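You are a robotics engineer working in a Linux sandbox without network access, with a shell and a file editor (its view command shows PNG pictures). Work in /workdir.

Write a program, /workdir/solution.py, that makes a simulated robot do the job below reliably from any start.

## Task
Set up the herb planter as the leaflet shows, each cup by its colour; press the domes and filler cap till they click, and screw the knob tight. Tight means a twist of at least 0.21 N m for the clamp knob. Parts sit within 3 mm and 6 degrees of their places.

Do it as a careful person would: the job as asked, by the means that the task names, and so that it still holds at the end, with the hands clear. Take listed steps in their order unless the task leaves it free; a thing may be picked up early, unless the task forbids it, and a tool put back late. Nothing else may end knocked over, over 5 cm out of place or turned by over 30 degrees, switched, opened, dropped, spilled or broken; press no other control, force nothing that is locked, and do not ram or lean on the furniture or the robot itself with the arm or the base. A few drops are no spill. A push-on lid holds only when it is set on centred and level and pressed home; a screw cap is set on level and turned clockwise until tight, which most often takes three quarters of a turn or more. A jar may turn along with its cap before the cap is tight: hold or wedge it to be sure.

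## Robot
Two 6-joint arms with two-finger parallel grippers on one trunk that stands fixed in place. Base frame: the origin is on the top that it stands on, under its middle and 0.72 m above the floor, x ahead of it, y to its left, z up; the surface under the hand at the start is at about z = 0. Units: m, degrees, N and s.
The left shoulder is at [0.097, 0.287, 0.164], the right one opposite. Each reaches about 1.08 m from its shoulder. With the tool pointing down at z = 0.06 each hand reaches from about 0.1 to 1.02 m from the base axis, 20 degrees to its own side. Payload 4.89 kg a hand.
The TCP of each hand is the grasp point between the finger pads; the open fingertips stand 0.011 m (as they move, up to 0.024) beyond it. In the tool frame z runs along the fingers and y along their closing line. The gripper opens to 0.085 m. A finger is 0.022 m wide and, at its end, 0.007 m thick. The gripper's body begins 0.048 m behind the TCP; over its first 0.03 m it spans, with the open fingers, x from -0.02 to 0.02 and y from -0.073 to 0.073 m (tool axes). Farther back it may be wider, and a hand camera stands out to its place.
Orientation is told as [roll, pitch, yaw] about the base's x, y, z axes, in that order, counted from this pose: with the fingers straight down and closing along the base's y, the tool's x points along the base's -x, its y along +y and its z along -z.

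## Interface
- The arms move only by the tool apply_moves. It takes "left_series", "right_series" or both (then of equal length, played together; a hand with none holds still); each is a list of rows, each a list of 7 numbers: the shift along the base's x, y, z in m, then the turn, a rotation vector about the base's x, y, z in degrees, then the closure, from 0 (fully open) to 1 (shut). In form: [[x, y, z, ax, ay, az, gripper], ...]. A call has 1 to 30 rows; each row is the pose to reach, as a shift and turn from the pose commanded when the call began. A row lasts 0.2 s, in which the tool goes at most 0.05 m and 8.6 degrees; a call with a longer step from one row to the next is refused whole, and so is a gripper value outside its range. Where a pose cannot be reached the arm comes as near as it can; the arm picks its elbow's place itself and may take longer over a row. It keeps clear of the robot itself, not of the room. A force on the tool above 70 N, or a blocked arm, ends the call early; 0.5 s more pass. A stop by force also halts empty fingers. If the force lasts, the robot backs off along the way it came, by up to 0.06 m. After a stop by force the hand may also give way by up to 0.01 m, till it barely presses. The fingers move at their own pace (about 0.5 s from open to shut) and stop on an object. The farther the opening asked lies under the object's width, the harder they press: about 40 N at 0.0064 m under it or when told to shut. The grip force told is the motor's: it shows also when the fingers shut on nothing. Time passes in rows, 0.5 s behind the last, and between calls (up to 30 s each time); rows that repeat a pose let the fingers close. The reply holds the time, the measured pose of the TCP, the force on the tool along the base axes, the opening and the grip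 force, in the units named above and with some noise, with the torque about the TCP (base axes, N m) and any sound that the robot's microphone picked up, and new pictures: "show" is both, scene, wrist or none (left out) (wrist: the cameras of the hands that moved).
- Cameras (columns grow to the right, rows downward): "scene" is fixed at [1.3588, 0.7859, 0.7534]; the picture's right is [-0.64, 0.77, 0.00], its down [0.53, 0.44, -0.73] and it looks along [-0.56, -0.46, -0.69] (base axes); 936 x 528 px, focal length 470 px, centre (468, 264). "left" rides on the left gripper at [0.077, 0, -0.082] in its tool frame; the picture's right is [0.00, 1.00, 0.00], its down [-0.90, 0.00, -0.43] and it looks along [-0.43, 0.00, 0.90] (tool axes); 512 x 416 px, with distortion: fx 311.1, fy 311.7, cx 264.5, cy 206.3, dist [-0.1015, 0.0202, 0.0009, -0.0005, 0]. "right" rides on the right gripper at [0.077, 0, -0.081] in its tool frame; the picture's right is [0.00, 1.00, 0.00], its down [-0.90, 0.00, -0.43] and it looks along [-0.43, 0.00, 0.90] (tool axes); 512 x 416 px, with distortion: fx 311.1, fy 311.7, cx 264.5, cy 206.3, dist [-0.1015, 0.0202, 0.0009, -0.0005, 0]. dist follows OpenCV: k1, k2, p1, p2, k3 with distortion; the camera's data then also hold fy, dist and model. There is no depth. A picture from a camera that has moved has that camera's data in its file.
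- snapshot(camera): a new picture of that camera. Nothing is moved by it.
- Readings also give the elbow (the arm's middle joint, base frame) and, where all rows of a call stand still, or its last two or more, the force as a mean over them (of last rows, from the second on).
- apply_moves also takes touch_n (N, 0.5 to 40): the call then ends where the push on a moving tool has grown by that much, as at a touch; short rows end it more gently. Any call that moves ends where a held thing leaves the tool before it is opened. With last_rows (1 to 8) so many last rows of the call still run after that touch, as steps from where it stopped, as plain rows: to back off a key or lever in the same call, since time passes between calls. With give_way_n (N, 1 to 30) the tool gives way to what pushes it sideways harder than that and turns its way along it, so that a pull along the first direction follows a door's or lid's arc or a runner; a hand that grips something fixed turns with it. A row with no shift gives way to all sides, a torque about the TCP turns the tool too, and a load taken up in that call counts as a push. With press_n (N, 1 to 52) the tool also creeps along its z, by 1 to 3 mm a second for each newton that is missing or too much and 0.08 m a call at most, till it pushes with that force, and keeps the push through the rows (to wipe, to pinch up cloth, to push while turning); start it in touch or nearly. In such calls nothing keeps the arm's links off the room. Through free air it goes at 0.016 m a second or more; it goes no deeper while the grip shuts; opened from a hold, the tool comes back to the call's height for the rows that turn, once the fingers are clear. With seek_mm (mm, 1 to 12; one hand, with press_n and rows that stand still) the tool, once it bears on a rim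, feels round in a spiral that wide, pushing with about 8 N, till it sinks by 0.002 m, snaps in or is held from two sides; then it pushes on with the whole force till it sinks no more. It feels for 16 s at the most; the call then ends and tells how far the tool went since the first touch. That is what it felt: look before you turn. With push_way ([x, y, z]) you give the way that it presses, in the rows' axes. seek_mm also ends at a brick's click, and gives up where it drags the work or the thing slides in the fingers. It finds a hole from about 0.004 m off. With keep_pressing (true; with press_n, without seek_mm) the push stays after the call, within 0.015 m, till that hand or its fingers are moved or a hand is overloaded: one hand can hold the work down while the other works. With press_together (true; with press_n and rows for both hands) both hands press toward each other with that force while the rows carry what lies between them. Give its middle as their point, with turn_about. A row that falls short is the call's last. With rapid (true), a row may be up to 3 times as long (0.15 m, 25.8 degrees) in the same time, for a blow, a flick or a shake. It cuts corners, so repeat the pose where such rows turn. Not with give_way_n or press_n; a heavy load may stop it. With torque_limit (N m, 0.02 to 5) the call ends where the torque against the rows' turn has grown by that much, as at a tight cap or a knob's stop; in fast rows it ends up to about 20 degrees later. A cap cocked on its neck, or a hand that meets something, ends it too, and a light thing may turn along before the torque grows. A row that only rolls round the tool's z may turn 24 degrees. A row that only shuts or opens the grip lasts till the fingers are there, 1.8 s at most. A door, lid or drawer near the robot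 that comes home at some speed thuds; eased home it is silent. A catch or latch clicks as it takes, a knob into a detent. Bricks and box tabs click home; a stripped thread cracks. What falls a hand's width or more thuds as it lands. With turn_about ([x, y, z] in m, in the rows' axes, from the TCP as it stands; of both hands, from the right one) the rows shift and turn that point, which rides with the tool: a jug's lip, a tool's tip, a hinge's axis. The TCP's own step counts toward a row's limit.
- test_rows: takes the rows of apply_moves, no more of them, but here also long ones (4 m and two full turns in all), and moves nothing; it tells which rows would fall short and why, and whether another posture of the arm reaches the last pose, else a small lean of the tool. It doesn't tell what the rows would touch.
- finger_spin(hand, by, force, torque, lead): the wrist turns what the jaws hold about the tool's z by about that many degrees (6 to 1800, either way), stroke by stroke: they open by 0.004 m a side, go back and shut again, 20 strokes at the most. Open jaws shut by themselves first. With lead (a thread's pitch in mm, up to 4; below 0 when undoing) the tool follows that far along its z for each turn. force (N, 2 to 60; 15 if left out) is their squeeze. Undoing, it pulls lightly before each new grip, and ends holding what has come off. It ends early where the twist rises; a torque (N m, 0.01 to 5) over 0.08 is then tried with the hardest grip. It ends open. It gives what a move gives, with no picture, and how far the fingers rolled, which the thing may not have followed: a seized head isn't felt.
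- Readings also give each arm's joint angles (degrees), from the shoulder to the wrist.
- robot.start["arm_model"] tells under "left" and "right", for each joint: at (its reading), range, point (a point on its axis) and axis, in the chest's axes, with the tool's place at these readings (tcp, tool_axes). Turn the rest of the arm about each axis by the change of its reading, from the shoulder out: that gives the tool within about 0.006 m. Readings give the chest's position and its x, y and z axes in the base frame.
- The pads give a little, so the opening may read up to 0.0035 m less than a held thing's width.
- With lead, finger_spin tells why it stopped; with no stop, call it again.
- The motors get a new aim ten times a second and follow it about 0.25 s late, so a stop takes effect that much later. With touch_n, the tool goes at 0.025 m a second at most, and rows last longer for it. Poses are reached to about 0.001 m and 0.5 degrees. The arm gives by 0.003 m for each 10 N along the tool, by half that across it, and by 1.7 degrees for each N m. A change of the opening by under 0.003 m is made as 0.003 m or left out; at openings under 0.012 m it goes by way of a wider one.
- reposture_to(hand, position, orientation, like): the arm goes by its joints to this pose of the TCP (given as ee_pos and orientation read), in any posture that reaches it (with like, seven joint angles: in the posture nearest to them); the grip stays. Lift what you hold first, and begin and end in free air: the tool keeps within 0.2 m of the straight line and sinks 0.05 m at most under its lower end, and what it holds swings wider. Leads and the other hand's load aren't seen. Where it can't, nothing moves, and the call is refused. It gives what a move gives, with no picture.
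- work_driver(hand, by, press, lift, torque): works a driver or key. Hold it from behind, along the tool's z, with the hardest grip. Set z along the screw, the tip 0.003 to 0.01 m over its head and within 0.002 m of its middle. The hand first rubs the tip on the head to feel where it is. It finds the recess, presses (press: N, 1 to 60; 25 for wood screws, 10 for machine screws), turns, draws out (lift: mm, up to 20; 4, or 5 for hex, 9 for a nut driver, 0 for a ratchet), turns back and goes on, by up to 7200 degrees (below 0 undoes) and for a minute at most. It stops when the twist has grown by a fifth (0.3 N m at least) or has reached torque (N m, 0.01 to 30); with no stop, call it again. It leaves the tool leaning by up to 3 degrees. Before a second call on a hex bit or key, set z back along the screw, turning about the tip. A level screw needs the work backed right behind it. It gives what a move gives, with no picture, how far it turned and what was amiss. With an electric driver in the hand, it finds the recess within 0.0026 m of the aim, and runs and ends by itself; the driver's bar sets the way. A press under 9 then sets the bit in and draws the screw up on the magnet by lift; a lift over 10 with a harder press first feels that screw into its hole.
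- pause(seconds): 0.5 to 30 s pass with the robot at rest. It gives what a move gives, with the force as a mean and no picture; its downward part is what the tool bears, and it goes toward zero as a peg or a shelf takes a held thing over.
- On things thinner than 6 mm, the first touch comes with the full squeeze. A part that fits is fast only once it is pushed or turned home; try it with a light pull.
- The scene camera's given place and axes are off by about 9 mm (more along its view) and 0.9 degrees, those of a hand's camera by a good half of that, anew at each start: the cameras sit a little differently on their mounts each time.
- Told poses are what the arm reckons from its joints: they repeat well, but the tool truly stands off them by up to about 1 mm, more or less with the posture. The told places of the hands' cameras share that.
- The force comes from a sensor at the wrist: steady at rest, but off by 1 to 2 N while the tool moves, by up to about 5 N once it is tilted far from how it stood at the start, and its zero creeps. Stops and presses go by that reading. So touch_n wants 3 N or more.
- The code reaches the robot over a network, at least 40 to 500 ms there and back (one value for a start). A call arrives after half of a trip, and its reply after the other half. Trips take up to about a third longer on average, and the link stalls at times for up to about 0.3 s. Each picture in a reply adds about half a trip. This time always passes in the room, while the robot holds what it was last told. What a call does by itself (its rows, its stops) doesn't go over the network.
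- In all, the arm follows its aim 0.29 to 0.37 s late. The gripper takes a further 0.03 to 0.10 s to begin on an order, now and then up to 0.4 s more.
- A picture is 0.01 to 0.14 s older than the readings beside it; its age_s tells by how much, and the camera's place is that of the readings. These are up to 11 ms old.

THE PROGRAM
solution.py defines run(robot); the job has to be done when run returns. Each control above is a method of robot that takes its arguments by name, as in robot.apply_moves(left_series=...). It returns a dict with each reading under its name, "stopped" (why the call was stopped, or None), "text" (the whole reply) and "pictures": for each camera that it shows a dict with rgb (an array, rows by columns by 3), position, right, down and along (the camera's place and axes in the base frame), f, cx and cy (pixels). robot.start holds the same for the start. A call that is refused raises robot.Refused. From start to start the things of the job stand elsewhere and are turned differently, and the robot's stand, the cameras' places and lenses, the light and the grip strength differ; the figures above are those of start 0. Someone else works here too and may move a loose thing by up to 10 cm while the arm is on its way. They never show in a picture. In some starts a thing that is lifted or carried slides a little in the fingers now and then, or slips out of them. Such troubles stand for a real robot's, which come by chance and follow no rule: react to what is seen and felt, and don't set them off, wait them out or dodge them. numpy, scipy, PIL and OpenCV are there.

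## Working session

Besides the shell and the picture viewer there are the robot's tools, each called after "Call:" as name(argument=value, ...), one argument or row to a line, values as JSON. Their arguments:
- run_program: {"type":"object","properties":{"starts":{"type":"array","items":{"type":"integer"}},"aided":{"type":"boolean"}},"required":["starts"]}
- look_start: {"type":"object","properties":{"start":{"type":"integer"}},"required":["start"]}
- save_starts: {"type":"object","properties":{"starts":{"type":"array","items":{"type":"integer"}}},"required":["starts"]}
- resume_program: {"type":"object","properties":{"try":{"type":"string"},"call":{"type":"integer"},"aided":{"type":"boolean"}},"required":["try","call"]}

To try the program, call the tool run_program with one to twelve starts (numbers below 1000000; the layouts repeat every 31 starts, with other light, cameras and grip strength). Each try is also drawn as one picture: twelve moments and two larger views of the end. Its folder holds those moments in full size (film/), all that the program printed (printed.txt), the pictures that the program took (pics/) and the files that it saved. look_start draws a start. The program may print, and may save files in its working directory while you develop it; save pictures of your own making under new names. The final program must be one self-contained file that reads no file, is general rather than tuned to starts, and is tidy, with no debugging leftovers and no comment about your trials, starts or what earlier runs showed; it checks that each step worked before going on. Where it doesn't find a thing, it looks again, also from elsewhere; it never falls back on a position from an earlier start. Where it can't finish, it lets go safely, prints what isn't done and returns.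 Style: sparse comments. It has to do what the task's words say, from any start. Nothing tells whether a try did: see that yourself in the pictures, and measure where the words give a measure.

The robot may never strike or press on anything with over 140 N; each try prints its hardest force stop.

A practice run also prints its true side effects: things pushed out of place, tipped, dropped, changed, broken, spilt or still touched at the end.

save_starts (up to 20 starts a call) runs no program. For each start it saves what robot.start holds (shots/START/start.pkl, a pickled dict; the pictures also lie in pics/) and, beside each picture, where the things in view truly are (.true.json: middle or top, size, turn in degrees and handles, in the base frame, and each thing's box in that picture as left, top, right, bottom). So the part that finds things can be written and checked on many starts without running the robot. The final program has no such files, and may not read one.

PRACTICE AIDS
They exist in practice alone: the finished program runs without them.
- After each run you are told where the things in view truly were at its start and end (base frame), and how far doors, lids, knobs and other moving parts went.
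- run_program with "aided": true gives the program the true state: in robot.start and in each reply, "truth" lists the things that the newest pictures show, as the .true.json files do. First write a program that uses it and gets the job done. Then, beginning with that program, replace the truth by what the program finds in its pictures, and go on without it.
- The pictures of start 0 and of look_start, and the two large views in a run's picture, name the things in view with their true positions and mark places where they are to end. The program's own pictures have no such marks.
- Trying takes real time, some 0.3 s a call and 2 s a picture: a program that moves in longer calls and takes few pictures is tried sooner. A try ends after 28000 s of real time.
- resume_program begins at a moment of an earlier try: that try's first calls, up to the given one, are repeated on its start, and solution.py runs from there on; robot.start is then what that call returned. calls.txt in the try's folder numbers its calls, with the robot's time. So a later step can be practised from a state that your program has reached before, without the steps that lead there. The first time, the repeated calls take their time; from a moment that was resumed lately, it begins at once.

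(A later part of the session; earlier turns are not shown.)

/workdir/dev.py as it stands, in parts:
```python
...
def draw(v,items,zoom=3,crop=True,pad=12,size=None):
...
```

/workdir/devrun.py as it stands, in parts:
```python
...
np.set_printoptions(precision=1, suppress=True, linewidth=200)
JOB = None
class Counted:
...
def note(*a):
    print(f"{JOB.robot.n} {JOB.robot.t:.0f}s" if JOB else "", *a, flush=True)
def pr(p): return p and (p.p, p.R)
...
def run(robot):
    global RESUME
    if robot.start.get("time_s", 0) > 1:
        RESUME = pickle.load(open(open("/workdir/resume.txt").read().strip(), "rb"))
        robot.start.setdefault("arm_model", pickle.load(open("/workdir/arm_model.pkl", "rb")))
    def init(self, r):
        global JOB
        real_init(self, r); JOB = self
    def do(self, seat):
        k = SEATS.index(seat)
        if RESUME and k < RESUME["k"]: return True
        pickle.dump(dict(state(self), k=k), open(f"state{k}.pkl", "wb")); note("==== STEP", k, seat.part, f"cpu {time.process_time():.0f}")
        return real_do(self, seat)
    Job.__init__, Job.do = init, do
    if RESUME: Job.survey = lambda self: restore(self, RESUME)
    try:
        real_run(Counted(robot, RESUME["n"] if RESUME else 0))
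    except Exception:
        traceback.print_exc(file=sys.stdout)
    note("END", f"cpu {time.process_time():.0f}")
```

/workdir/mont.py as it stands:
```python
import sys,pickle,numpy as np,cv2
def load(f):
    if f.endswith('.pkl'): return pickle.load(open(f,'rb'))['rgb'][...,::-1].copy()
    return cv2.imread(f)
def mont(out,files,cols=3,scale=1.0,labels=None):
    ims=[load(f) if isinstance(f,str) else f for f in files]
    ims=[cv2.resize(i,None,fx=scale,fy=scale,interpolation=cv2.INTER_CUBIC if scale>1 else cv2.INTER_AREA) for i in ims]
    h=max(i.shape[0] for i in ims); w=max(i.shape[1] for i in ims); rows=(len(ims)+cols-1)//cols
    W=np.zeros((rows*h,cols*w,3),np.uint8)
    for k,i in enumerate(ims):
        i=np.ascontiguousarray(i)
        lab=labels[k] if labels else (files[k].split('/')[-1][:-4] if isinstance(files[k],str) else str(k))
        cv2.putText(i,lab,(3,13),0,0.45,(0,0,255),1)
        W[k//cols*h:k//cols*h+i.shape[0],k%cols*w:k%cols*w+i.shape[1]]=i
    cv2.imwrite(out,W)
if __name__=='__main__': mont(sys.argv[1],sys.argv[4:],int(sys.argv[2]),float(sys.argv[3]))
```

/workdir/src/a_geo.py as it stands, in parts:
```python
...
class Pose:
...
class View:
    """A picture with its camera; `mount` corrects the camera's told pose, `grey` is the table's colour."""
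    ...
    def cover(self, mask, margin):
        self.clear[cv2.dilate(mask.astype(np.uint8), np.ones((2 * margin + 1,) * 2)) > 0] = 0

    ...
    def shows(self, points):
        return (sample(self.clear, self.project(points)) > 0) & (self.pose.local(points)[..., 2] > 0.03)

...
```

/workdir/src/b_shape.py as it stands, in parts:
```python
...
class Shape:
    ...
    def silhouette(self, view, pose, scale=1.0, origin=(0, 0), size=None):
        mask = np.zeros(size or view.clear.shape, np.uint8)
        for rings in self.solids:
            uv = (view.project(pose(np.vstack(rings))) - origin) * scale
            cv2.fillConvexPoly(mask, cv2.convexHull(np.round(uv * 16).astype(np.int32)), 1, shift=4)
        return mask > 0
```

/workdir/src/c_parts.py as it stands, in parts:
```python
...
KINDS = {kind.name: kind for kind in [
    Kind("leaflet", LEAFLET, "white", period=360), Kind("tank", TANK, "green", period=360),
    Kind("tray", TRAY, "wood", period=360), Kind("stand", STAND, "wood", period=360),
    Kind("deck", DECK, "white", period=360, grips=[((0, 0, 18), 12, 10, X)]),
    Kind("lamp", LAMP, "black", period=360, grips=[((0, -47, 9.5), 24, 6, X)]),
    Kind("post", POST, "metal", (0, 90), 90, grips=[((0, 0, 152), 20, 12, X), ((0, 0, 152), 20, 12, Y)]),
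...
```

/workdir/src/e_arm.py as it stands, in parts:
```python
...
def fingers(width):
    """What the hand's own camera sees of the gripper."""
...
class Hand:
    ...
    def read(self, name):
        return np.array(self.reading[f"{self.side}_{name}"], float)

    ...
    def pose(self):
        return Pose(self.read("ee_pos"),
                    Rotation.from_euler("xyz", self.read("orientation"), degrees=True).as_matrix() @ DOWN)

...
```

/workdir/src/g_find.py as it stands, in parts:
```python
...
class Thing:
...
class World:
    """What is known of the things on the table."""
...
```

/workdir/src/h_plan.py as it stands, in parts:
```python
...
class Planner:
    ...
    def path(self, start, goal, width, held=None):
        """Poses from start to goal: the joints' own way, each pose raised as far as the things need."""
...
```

Call:
run_program(
  starts=[26,22,13],
)

```text
start 26: the program ran to its end; ended at 558 s after 275 calls; force stops 0; side effects: none; picture: runs/011_start26/film.png
truly, at the start (base frame, m): planter tank middle [0.494, 0.333, 0.04], turned 40.0 degrees; water pump middle [0.67, 0.464, 0.037], turned -168.0 degrees; planter deck middle [0.204, 0.096, 0.023], turned -131.0 degrees; purple pod cup middle [0.817, 0.524, 0.036], turned 45.0 degrees; seed pellet middle [0.644, 0.143, 0.031], turned 96.0 degrees; yellow pod cup middle [0.72, 0.387, 0.036], turned 37.0 degrees; seed pellet middle [0.824, 0.423, 0.039], turned 45.0 degrees; orange pod cup middle [0.825, 0.696, 0.028], turned 138.0 degrees; seed pellet middle [0.871, 0.47, 0.039], turned 45.0 degrees; blue pod cup middle [0.77, 0.477, 0.036], turned 45.0 degrees; seed pellet middle [0.806, 0.253, 0.031], turned 12.0 degrees; level stick middle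 [0.738, 0.263, 0.007], turned 47.0 degrees; lamp post middle [0.415, 0.098, 0.108], turned 52.0 degrees; grow lamp middle [0.384, -0.015, 0.017], turned 52.0 degrees; clear dome middle [0.668, 0.206, 0.018], turned 34.0 degrees; clear dome middle [0.559, 0.525, 0.018], turned -103.0 degrees
truly, at the end (base frame, m): planter tank middle [0.489, 0.337, 0.04], turned 40.0 degrees; planter deck middle [0.499, 0.325, 0.087], turned 40.0 degrees; purple pod cup middle [0.817, 0.524, 0.036], turned 45.0 degrees; seed pellet middle [0.644, 0.143, 0.031], turned 96.0 degrees; yellow pod cup middle [0.635, 0.781, 0.028], turned 113.0 degrees; seed pellet middle [0.824, 0.423, 0.039], turned 45.0 degrees; orange pod cup middle [0.546, 0.406, 0.065], turned 119.0 degrees; seed pellet middle [0.871, 0.47, 0.039], turned 45.0 degrees; blue pod cup middle [0.41, 0.292, 0.065], turned 26.0 degrees; seed pellet middle [0.806, 0.253, 0.031], turned 12.0 degrees; level stick middle [0.738, 0.263, 0.007], turned 47.0 degrees; lamp post middle [0.415, 0.098, 0.108], turned 52.0 degrees; grow lamp middle [0.384, -0.015, 0.017], turned 52.0 degrees; clear dome middle [0.668, 0.206, 0.018], turned 34.0 degrees; clear dome middle [0.559, 0.525, 0.018], turned -103.0 degrees; clear dome middle [0.703, 0.314, 0.018], turned -135.0 degrees
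0. ] tilt 0 score 0.83
197 409s grip yellow tilt 30 direct False w 42.8/44.0 [-0.3  0.  -0.1] [-0.9 -2.8 -0.1]
200 412s hold yellow [ 0.   0.1 -0.2] [-0.   0.3  0. ] 0.71
200 412s hold yellow [ 0.1  0.2 -0.2] [-0.   0.3  0. ] 0.72
202 416s stopped touch
202 416s aside yellow [0.6 0.8 0. ] tilt 0 tool 30 [0.2 0.  0.1]
206 423s sight yellow [ 0.1  0.6 -0. ] tilt 0 score 0.80
208 428s sight yellow [-0.1 -0.3 -0. ] tilt 0 score 0.83
211 437s grip yellow tilt 30 direct False w 42.8/44.0 [-0.5 -0.1  0.6] [ 0.1 -3.4  0.2]
214 440s hold yellow [ 0.3  0.2 -0. ] [-0.   0.2  0. ] 0.70
214 440s hold yellow [ 0.4  0.3 -0.1] [-0.1  0.4  0. ] 0.74
216 444s stopped touch
216 444s aside yellow [0.6 0.8 0. ] tilt 0 tool 30 [ 0.6 -0.4 -0.2]
220 451s sight yellow [-0.4  0.7  0.2] tilt 0 score 0.81
222 455s sight yellow [-0.3 -0.5 -0. ] tilt 0 score 0.82
225 464s grip yellow tilt 30 direct False w 43.9/44.0 [-0.3 -0.3  0. ] [-0.6 -2.9  0.2]
228 467s hold yellow [-0.1  0.  -0.1] [0.  0.2 0. ] 0.72
228 467s hold yellow [-0.1  0.1 -0.1] [0.  0.3 0. ] 0.73
230 471s stopped touch
230 471s aside yellow [0.6 0.8 0. ] tilt 0 tool 30 [ 0.5  0.3 -0.1]
234 478s sight yellow [-0.   0.4  0.1] tilt 0 score 0.81
236 483s sight yellow [-0.1 -0.4 -0. ] tilt 0 score 0.83
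240 493s grip yellow tilt 30 direct False w 43.5/44.0 [ 0.4 -0.2  0.3] [-0.4 -2.5  0. ]
243 496s hold yellow [ 0.3  0.1 -0.1] [ 0.   0.3 -0. ] 0.68
243 496s hold yellow [ 0.3  0.3 -0.1] [ 0.1  0.4 -0. ] 0.71
245 500s stopped touch
245 500s aside yellow [0.6 0.8 0. ] tilt 0 tool 30 [-0.4  0.  -0.2]
249 507s sight yellow [0.3 0.4 0.2] tilt 0 score 0.80
251 511s sight yellow [-0.2 -0.4 -0. ] tilt 0 score 0.83
254 520s grip yellow tilt 30 direct False w 43.9/44.0 [-0.1  0.2  0.6] [-0.3 -3.2  0. ]
257 523s hold yellow [ 0.1  0.2 -0.1] [-0.   0.3  0. ] 0.70
257 523s hold yellow [-0.1  0.2  0.1] [-0.1  0.5  0. ] 0.72
259 527s stopped touch
259 527s aside yellow [0.6 0.8 0. ] tilt 0 tool 30 [ 0.1 -0.  -0.1]
263 534s sight yellow [-0.2  0.5  0.2] tilt 0 score 0.81
265 538s sight yellow [-0.1 -0.6 -0.1] tilt 0 score 0.81
268 547s grip yellow tilt 30 direct False w 43.5/44.0 [0.1 0.2 0.3] [-0.5 -2.4  0. ]
271 550s hold yellow [-0.   0.1  0. ] [ 0.   0.1 -0. ] 0.71
271 550s hold yellow [-0.4  0.1  0.4] [ 0.  0. -0.] 0.71
273 554s stopped touch
273 554s aside yellow [0.6 0.8 0. ] tilt 0 tool 30 [-0.1  0.3 -0.1]
Not done: yellow, purple, pellet, pellet, pellet, pellet, dome, dome, dome, dome, stick, cap, post, lamp, knob
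275 558s END cpu 54

start 22: the program ran to its end; ended at 492 s after 280 calls; force stops 0; side effects: planter cup2 is still touched; picture: runs/011_start22/film.png
truly, at the start (base frame, m): planter tank middle [0.541, 0.384, 0.04], turned 54.0 degrees; water pump middle [0.679, 0.184, 0.029], turned 8.0 degrees; planter deck middle [0.333, 0.135, 0.023], turned 35.0 degrees; purple pod cup middle [0.852, 0.559, 0.036], turned 45.0 degrees; seed pellet middle [0.665, 0.312, 0.031], turned 152.0 degrees; yellow pod cup middle [0.619, 0.625, 0.028], turned 76.0 degrees; seed pellet middle [0.859, 0.459, 0.039], turned 45.0 degrees; orange pod cup middle [0.655, 0.722, 0.028], turned 113.0 degrees; seed pellet middle [0.906, 0.505, 0.039], turned 45.0 degrees; blue pod cup middle [0.806, 0.512, 0.036], turned 45.0 degrees; seed pellet middle [0.9, 0.755, 0.031], turned -17.0 degrees; level stick middle [0.718, 0.358, 0.007], turned 117.0 degrees; lamp post middle [0.485, 0.1, 0.108], turned 48.0 degrees; grow lamp middle [0.447, -0.011, 0.017], turned 48.0 degrees; clear dome middle [0.984, 0.433, 0.026], turned 77.0 degrees; clear dome middle [0.764, 0.23, 0.018], turned 86.0 degrees
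truly, at the end (base frame, m): planter tank middle [0.541, 0.384, 0.04], turned 54.0 degrees; planter deck middle [0.555, 0.374, 0.087], turned 54.0 degrees; purple pod cup middle [0.852, 0.559, 0.036], turned 45.0 degrees; seed pellet middle [0.665, 0.312, 0.031], turned 152.0 degrees; yellow pod cup middle [0.619, 0.625, 0.028], turned 76.0 degrees; seed pellet middle [0.859, 0.459, 0.039], turned 45.0 degrees; orange pod cup middle [0.581, 0.463, 0.24], turned 87.0 degrees; seed pellet middle [0.906, 0.505, 0.039], turned 45.0 degrees; blue pod cup middle [0.477, 0.32, 0.065], turned 47.0 degrees; seed pellet middle [0.9, 0.755, 0.031], turned -17.0 degrees; level stick middle [0.718, 0.358, 0.007], turned 117.0 degrees; lamp post middle [0.485, 0.1, 0.108], turned 48.0 degrees; grow lamp middle [0.447, -0.011, 0.017], turned 48.0 degrees; clear dome middle [0.984, 0.433, 0.026], turned 77.0 degrees; clear dome middle [0.764, 0.23, 0.018], turned 86.0 degrees; clear dome middle [0.998, 0.662, 0.018], turned 149.0 degrees
old orange [0.4 0.5 0.7] [-0.1  0.7 -0. ] 0.62
213 384s host deck [0. 0. 0.] 0.00 0.19
215 386s MISHAP the planter isn't where it was
218 391s hold orange [0.1 0.1 0. ] [ 0.   0.1 -0. ] 0.64
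218 391s hold orange [0.1 0.1 0.1] [0.1 0.1 0. ] 0.64
218 391s host deck [0. 0. 0.] 0.00 0.17
220 393s MISHAP the planter isn't where it was
223 398s hold orange [-0.1 -0.  -0. ] [ 0. -0.  0.] 0.65
223 398s hold orange [-0.2 -0.1  0.2] [0.1 0.  0. ] 0.65
223 398s host deck [0. 0. 0.] 0.00 0.18
225 400s MISHAP the planter isn't where it was
228 406s hold orange [-0.3  0.  -0. ] [-0.  -0.3  0. ] 0.68
228 406s hold orange [-0.1  0.  -0.5] [-0.  -0.5  0. ] 0.70
230 410s stopped touch
230 410s aside orange [0.8 0.5 0. ] tilt 0 tool 0 [-0.  -0.3 -0.9]
234 416s sight orange [0.2 0.1 0.9] tilt 0 score 0.81
236 418s sight orange [-0.2  0.2  0. ] tilt 0 score 0.83
240 428s grip orange tilt 0 direct True w 43.1/44.0 [ 0.1 -0.4 -0.3] [-0.5  0.9 -0.7]
243 433s hold orange [0.2 0.1 0.1] [ 0.  -0.1  0. ] 0.57
243 433s hold orange [ 1.2  0.1 -0.2] [0.1 0.5 0. ] 0.63
243 433s host deck [0. 0. 0.] 0.00 0.00
245 435s MISHAP the planter isn't where it was
248 440s hold orange [-0.1  0.  -0.1] [ 0. -0.  0.] 0.65
248 440s hold orange [ 0.  -0.  -0.4] [ 0.1 -0.1  0. ] 0.65
248 440s host deck [0. 0. 0.] 0.00 0.00
250 442s MISHAP the planter isn't where it was
253 447s hold orange [ 0.  0. -0.] [0. 0. 0.] 0.65
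253 447s hold orange [ 0.3 -0.  -0.5] [ 0.1 -0.1  0. ] 0.65
253 447s host deck [0. 0. 0.] 0.00 0.02
255 449s MISHAP the planter isn't where it was
258 454s hold orange [-0.4 -0.1  0. ] [ 0.1 -0.5 -0. ] 0.69
258 454s hold orange [-0.5 -0.2  0.1] [ 0.2 -0.6  0. ] 0.70
260 458s stopped touch
260 458s aside orange [0.8 0.5 0. ] tilt 0 tool 0 [ 0.3 -0.4  0.3]
264 464s sight orange [ 0.3 -0.7 -0.3] tilt 0 score 0.81
266 467s sight orange [-0.   0.2 -0. ] tilt 0 score 0.82
269 475s grip orange tilt 0 direct True w 43.7/44.0 [-0.   0.2  0.4] [-1.1  1.7 -0.7]
272 480s hold orange [0.  0.1 0. ] [-0.  -0.2  0. ] 0.57
272 480s hold orange [ 1.5  0.4 -0.8] [-0.1  0.5  0. ] 0.68
272 480s host deck [0. 0. 0.] 0.00 0.00
274 482s MISHAP the planter isn't where it was
277 487s hold orange [-0.3 -0.  -0.1] [-0. -0.  0.] 0.64
277 487s hold orange [-0.3 -0.  -0.4] [-0.1 -0.1 -0. ] 0.65
277 487s host deck [0. 0. 0.] 0.00 0.00
279 489s MISHAP the planter isn't where it was
Not done: orange, yellow, purple, pellet, pellet, pellet, pellet, dome, dome, dome, dome, stick, cap, post, lamp, knob
280 491s END cpu 28

start 13: the program ran to its end; ended at 321 s after 172 calls; force stops 0; side effects: planter cup3 is still touched; picture: runs/011_start13/film.png
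truly, at the start (base frame, m): planter tank middle [0.566, 0.345, 0.04], turned 37.0 degrees; water pump middle [0.598, 0.126, 0.029], turned -36.0 degrees; planter deck middle [0.339, 0.039, 0.023], turned 55.0 degrees; purple pod cup middle [0.888, 0.524, 0.036], turned 45.0 degrees; seed pellet middle [0.689, 0.183, 0.031], turned -68.0 degrees; yellow pod cup middle [0.667, 0.678, 0.028], turned 23.0 degrees; seed pellet middle [0.895, 0.423, 0.039], turned 45.0 degrees; orange pod cup middle [0.929, 0.607, 0.036], turned 41.0 degrees; seed pellet middle [0.941, 0.47, 0.039], turned 45.0 degrees; blue pod cup middle [0.841, 0.477, 0.036], turned 45.0 degrees; seed pellet middle [1.105, 0.472, 0.031], turned 116.0 degrees; level stick middle [0.723, 0.314, 0.007], turned 134.0 degrees; lamp post middle [0.497, 0.076, 0.108], turned 54.0 degrees; grow lamp middle [0.471, -0.038, 0.017], turned 54.0 degrees; clear dome middle [0.997, 0.656, 0.018], turned 30.0 degrees; clear dome middle [0.779, 0.261, 0.018], turned 29.0 degrees
truly, at the end (base frame, m): planter tank middle [0.566, 0.345, 0.04], turned 37.0 degrees; planter deck middle [0.576, 0.332, 0.087], turned 37.0 degrees; purple pod cup middle [0.888, 0.524, 0.036], turned 45.0 degrees; seed pellet middle [0.689, 0.183, 0.031], turned -68.0 degrees; yellow pod cup middle [0.667, 0.678, 0.028], turned 23.0 degrees; seed pellet middle [0.895, 0.423, 0.039], turned 45.0 degrees; orange pod cup middle [0.929, 0.607, 0.036], turned 41.0 degrees; seed pellet middle [0.941, 0.47, 0.039], turned 45.0 degrees; blue pod cup middle [0.486, 0.305, 0.241], turned 23.0 degrees; seed pellet middle [1.105, 0.472, 0.031], turned 116.0 degrees; level stick middle [0.723, 0.314, 0.007], turned 134.0 degrees; lamp post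 middle [0.497, 0.076, 0.108], turned 54.0 degrees; grow lamp middle [0.471, -0.038, 0.017], turned 54.0 degrees; clear dome middle [0.997, 0.656, 0.018], turned 30.0 degrees; clear dome middle [0.779, 0.261, 0.018], turned 29.0 degrees; clear dome middle [0.991, 0.421, 0.026], turned 45.0 degrees
  0.2] [0.1 0.6 0. ] 0.59
106 212s hold blue [ 0.9 -0.7  0.8] [0.3 0.9 0. ] 0.65
106 212s host deck [0. 0. 0.] 0.00 0.08
108 214s MISHAP the planter isn't where it was
111 219s hold blue [-0.2  0.  -0.2] [-0.   0.1 -0. ] 0.65
111 219s hold blue [-0.   0.1 -0.5] [-0.  0.  0.] 0.66
111 219s host deck [0. 0. 0.] 0.00 0.06
113 221s MISHAP the planter isn't where it was
116 226s hold blue [ 0.2 -0.3  0.1] [0.1 0.  0. ] 0.63
116 226s hold blue [ 0.3 -0.3  0.1] [ 0.1 -0.1  0. ] 0.65
116 226s host deck [0. 0. 0.] 0.00 0.05
118 228s MISHAP the planter isn't where it was
121 234s hold blue [-0. -0. -0.] [-0.  -0.2  0. ] 0.65
121 234s hold blue [ 0.   0.  -0.2] [-0.  -0.3  0. ] 0.65
123 238s stopped touch
123 238s aside blue [0.6 0.1 0. ] tilt 0 tool 1 [ 0.7  0.5 -0.7]
127 244s sight blue [-0.4  0.4  0.7] tilt 0 score 0.88
129 246s sight blue [-0.   0.3 -0. ] tilt 0 score 0.88
132 255s grip blue tilt 0 direct True w 44.2/44.0 [ 0.2 -0.1  0.3] [-0.4 -0.4  0.4]
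135 259s hold blue [ 0.7 -0.3  0.1] [ 0.1  0.6 -0. ] 0.64
135 259s hold blue [ 0.6 -0.4  0.5] [0.  0.7 0. ] 0.67
135 259s host deck [0. 0. 0.] 0.00 0.02
137 261s MISHAP the planter isn't where it was
140 266s hold blue [-0.2 -0.2 -0.1] [ 0.  0. -0.] 0.67
140 266s hold blue [-0.2 -0.3 -0. ] [-0.  0. -0.] 0.69
140 266s host deck [0. 0. 0.] 0.00 0.03
142 268s MISHAP the planter isn't where it was
145 273s hold blue [0.1 0.1 0.1] [-0.  0.  0.] 0.68
145 273s hold blue [0.  0.2 0.3] [-0.1  0.   0. ] 0.68
145 273s host deck [0. 0. 0.] 0.00 0.02
147 275s MISHAP the planter isn't where it was
150 281s hold blue [-0.  -0.2  0.1] [ 0.  -0.1 -0. ] 0.66
150 281s hold blue [-0.2 -0.3  0.5] [ 0. -0. -0.] 0.66
152 285s stopped touch
152 285s aside blue [0.6 0.1 0. ] tilt 0 tool 0 [ 0.6 -0.2 -0.2]
156 292s sight blue [-0.7  0.8  0.2] tilt 0 score 0.77
158 296s sight blue [ 0.4 -0.2 -0.1] tilt 0 score 0.85
161 304s grip blue tilt 0 direct True w 43.5/44.0 [-0.9  0.   0.1] [ 0.4 -0.1  0.3]
164 309s hold blue [ 0.5 -0.  -0. ] [-0.1  0.5  0. ] 0.62
164 309s hold blue [ 0.5  0.  -0.1] [-0.2  0.5  0. ] 0.64
164 309s host deck [0. 0. 0.] 0.00 0.03
166 311s MISHAP the planter isn't where it was
169 316s hold blue [-0.4 -0.  -0.1] [-0.1 -0.1  0. ] 0.61
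169 316s hold blue [-0.5  0.1  0. ] [-0.3 -0.1  0. ] 0.64
169 316s host deck [0. 0. 0.] 0.00 0.01
171 318s MISHAP the planter isn't where it was
Not done: blue, orange, yellow, purple, pellet, pellet, pellet, pellet, dome, dome, dome, dome, stick, cap, post, lamp, knob
172 321s END cpu 25
```

```bash
cd /workdir; sed -i 's|    print(f"{JOB.robot.n} {JOB.robot.t:.0f}s" if JOB else "", \*a, flush=True)|    print(f"{JOB.robot.n} {JOB.robot.t:.0f}s" if JOB else "", *a, flush=True, file=LOG)|; s|^JOB = None|JOB, LOG = None, open("log.txt", "a")|; s|traceback.print_exc(file=sys.stdout)|traceback.print_exc(file=LOG); print("CRASH")|' devrun.py; head -42 runs/011_start22/printed.txt | cut -c1-170; grep -E "down|seek|confirm|host" runs/011_start26/printed.txt | head -14| cut -c1-170;  grep -E "down|seek|confirm|host" runs/011_start13/printed.txt | head -9| cut -c1-170
cat > lk.py <<'E'
exec(open('dev.py').read())
def load_look(run,n):
    d=pickle.load(open(f'runs/{run}/looks/{n:03d}.pkl','rb')); s=d['state']
    v=View(d['pic'],Pose(*s['mount']),s['grey']); T=Pose(d['ee'],d['R']); v.cover(fingers(d['w']).silhouette(v,T),4)
    W=World(np.array([.06,.42,.164])); W.edges=s['edges']
    for nm,p,R,sc,home in s['things']:
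        t=Thing(KINDS[nm],Pose(p,R),sc); t.home=home; W.things.append(t)
    held=None
    if s['held']: held=(W.things[s['held'][0]],Pose(*s['held'][1])); held[0].pose=T@held[1]
    return v,W,T,held
def looks(run): return sorted(int(os.path.basename(f)[:-4]) for f in glob.glob(f'runs/{run}/looks/*.pkl'))
if __name__=='__main__':
    ims=[];lab=[]; zoom=float(sys.argv[1]); cols=int(sys.argv[2])
    for a in sys.argv[3:]:
        run,ns,*names=a.split(':')
        for n in ns.split(','):
            n=min(looks(run),key=lambda k:abs(k-int(n))); v,W,T,held=load_look(run,n)
            items=[(t.shape,t.pose) for t in W.things if (t.name in names[0].split(',') if names else True) and v.shows(t.pose(t.shape.outline)).mean()>.05]
            ims.append(draw(v,items,zoom=zoom,crop=False)); lab.append(f'{run[-7:]} {n}')
    mont('v/m.png',ims,cols,1,lab)
E
rm -f v/m.png; python lk.py 1 3 011_start13:111:deck,tank 011_start22:218,243:deck,tank
```

```text
30 55s mount [-1.4 -3.5  0.4] [] 23
30 55s ==== STEP 0 pump cpu 15
32 74s sight pump [0.5 0.6 0.2] tilt 0 score 0.63
34 78s sight pump [-1.1 -0.4 -0.1] tilt 0 score 0.64
37 86s grip pump tilt 0 direct True w 44.0/44.0 [ 0.4 -0.  -0.3] [-0.3  0.7  0.2]
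40 91s hold pump [-0.4  0.2 -0.1] [ 0.1 -0.4  0. ] 0.74
40 91s hold pump [-0.4  0.2 -0.5] [ 0.1 -0.9  0. ] 0.79
40 91s host tank [-0.7  0.3  0. ] -0.02 0.89
43 95s hold pump [0.3 0.2 0. ] [ 0.   0.2 -0. ] 0.74
43 95s hold pump [ 0.9  0.2 -1. ] [-0.  -0.5  0. ] 0.80
43 95s host tank [-0.2  0.3 -0. ] 0.03 0.76
45 99s stopped touch
45 99s down pump left 1.9 [0.6 0.6] [-0.6  1.2  0.7]
48 102s confirm pump [ 1.1 -0.4  0.7] tilt 0.2 yaw -0.1 0.68
48 102s ==== STEP 1 deck cpu 16
50 106s sight deck [ 0.1  0.  -0.5] tilt 0 score 0.86
52 110s sight deck [-0.1 -0.4  0.4] tilt 0 score 0.86
55 117s grip deck tilt 0 direct True w 12.1/12.0 [-0.8 -0.   0.3] [ 0.3  0.5 -0.5]
58 123s hold deck [ 0.  -0.  -0.3] [-0.  -1.1  0.1] 0.61
58 123s hold deck [ 0.2  0.1 -0.7] [-0.1 -0.9  0. ] 0.64
58 123s host tank [ 0.3 -0.1  0. ] 0.03 0.87
61 127s hold deck [ 0.3  0.  -0.3] [-0.   0.1 -0.1] 0.64
61 127s hold deck [ 0.4  0.  -0.7] [-0.   0.4 -0.1] 0.66
61 127s host tank [-0.2 -0.1  0. ] -0.01 0.88
63 131s stopped touch
63 131s down deck left -1.7 [ 0.2 -0.1] [-0.4  1.5 -0.5]
66 134s confirm deck [-0.   0.2 -0.1] tilt 0.0 yaw 0.1 0.51
66 134s ==== STEP 2 blue cpu 17
68 138s sight blue [-0.4  0.  -0. ] tilt 0 score 0.84
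70 141s sight blue [ 0.   0.2 -0. ] tilt 0 score 0.84
73 149s grip blue tilt 0 direct True w 43.7/44.0 [ 0.1 -0.5 -0.1] [-0.4  1.4 -0.1]
76 155s hold blue [1.1 0.1 0.2] [-0.   0.7 -0. ] 0.63
76 155s hold blue [0.8 0.3 1.2] [-0.   0.9 -0. ] 0.66
76 155s host deck [0. 0. 0.] 0.00 0.01
78 157s MISHAP the planter isn't where it was
81 162s hold blue [-0.   0.2  0.1] [-0.  0.  0.] 0.64
81 162s hold blue [-0.5  0.3  0.8] [-0.   0.2 -0. ] 0.66
81 162s host deck [0. 0. 0.] 0.00 0.01
83 164s MISHAP the planter isn't where it was
86 169s hold blue [-0.1 -0.1  0.1] [ 0.  -0.1 -0. ] 0.65
86 169s hold blue [-0.5 -0.1  1. ] [ 0.   0.1 -0. ] 0.65
86 169s host deck [0. 0. 0.] 0.00 0.01
40 87s host tank [-0.2  0.8 -0. ] -0.05 0.83
43 90s host tank [ 0.1  0.4 -0. ] -0.01 0.73
47 96s down pump left 1.9 [0.4 0. ] [0.5 0.1 1.2]
50 100s confirm pump [ 0.4 -0.3  0.6] tilt 0.3 yaw 0.1 0.68
61 123s host tank [ 0.4 -1.2  0. ] 0.04 0.89
64 128s host tank [-0.3  0.3 -0. ] -0.06 0.89
66 131s down deck left 4.3 [-0.2 -0.3] [ 0.3  0.  -1.6]
67 149s seek left -3.9 [ 0.1 -0.3] the left tool went since the first touch: [0.0001, 0.0, -0.002]
70 152s confirm deck [-0.2 -0.1 -0. ] tilt 0.1 yaw 0.0 0.57
80 173s host deck [-1.1 -0.6 -0. ] 0.03 0.37
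83 179s down blue left -1.4 [-0.2 -0.1] [0.3 0.1 0.8]
86 182s confirm blue [ 0.  -0.6 -0.3] tilt 0.3 yaw 0.0 0.73
96 206s host deck [ 0.4  0.2 -0. ] -0.07 0.53
101 214s down orange left -0.9 [ 0.6 -0.1] [ 0.7 -0.5  1. ]
40 95s host tank [-0.4  0.4  0. ] 0.24 0.67
43 98s host tank [ 0.8 -0.1 -0. ] 0.10 0.55
45 102s down pump left 3.0 [ 0.6 -0.4] [0.3 0.2 0.9]
48 106s confirm pump [-0.5  0.6  0.6] tilt 0.5 yaw -0.0 0.63
58 130s host tank [-0.2 -1.8 -0. ] -0.13 0.84
61 134s host tank [-0.1 -0.1  0. ] 0.02 0.86
64 139s down deck left -1.1 [ 0.5 -0.3] [-0.3 -0.2 -1.5]
67 142s confirm deck [ 0.1  0.2 -0.1] tilt 0.1 yaw 0.0 0.55
77 164s host deck [0. 0. 0.] 0.00 0.20
```

View /workdir/v/m.png

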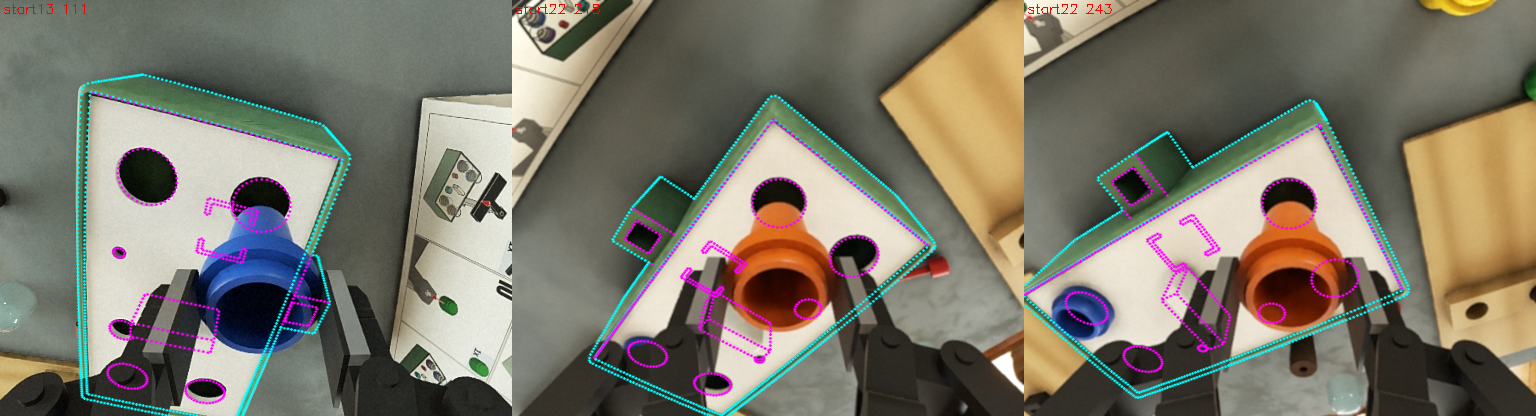

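```bash
cd /workdir && wc -l src/*.py devrun.py solution.py && cat build.sh
```

```text
   178 src/a_geo.py
   117 src/b_shape.py
    91 src/c_parts.py
    83 src/d_fit.py
   167 src/e_arm.py
    42 src/f_see.py
   329 src/g_find.py
   263 src/h_plan.py
   477 src/i_job.py
    53 devrun.py
  1800 solution.py
  3600 total
#!/bin/bash
cd /workdir; cat src/*.py "$@" > solution.py
```

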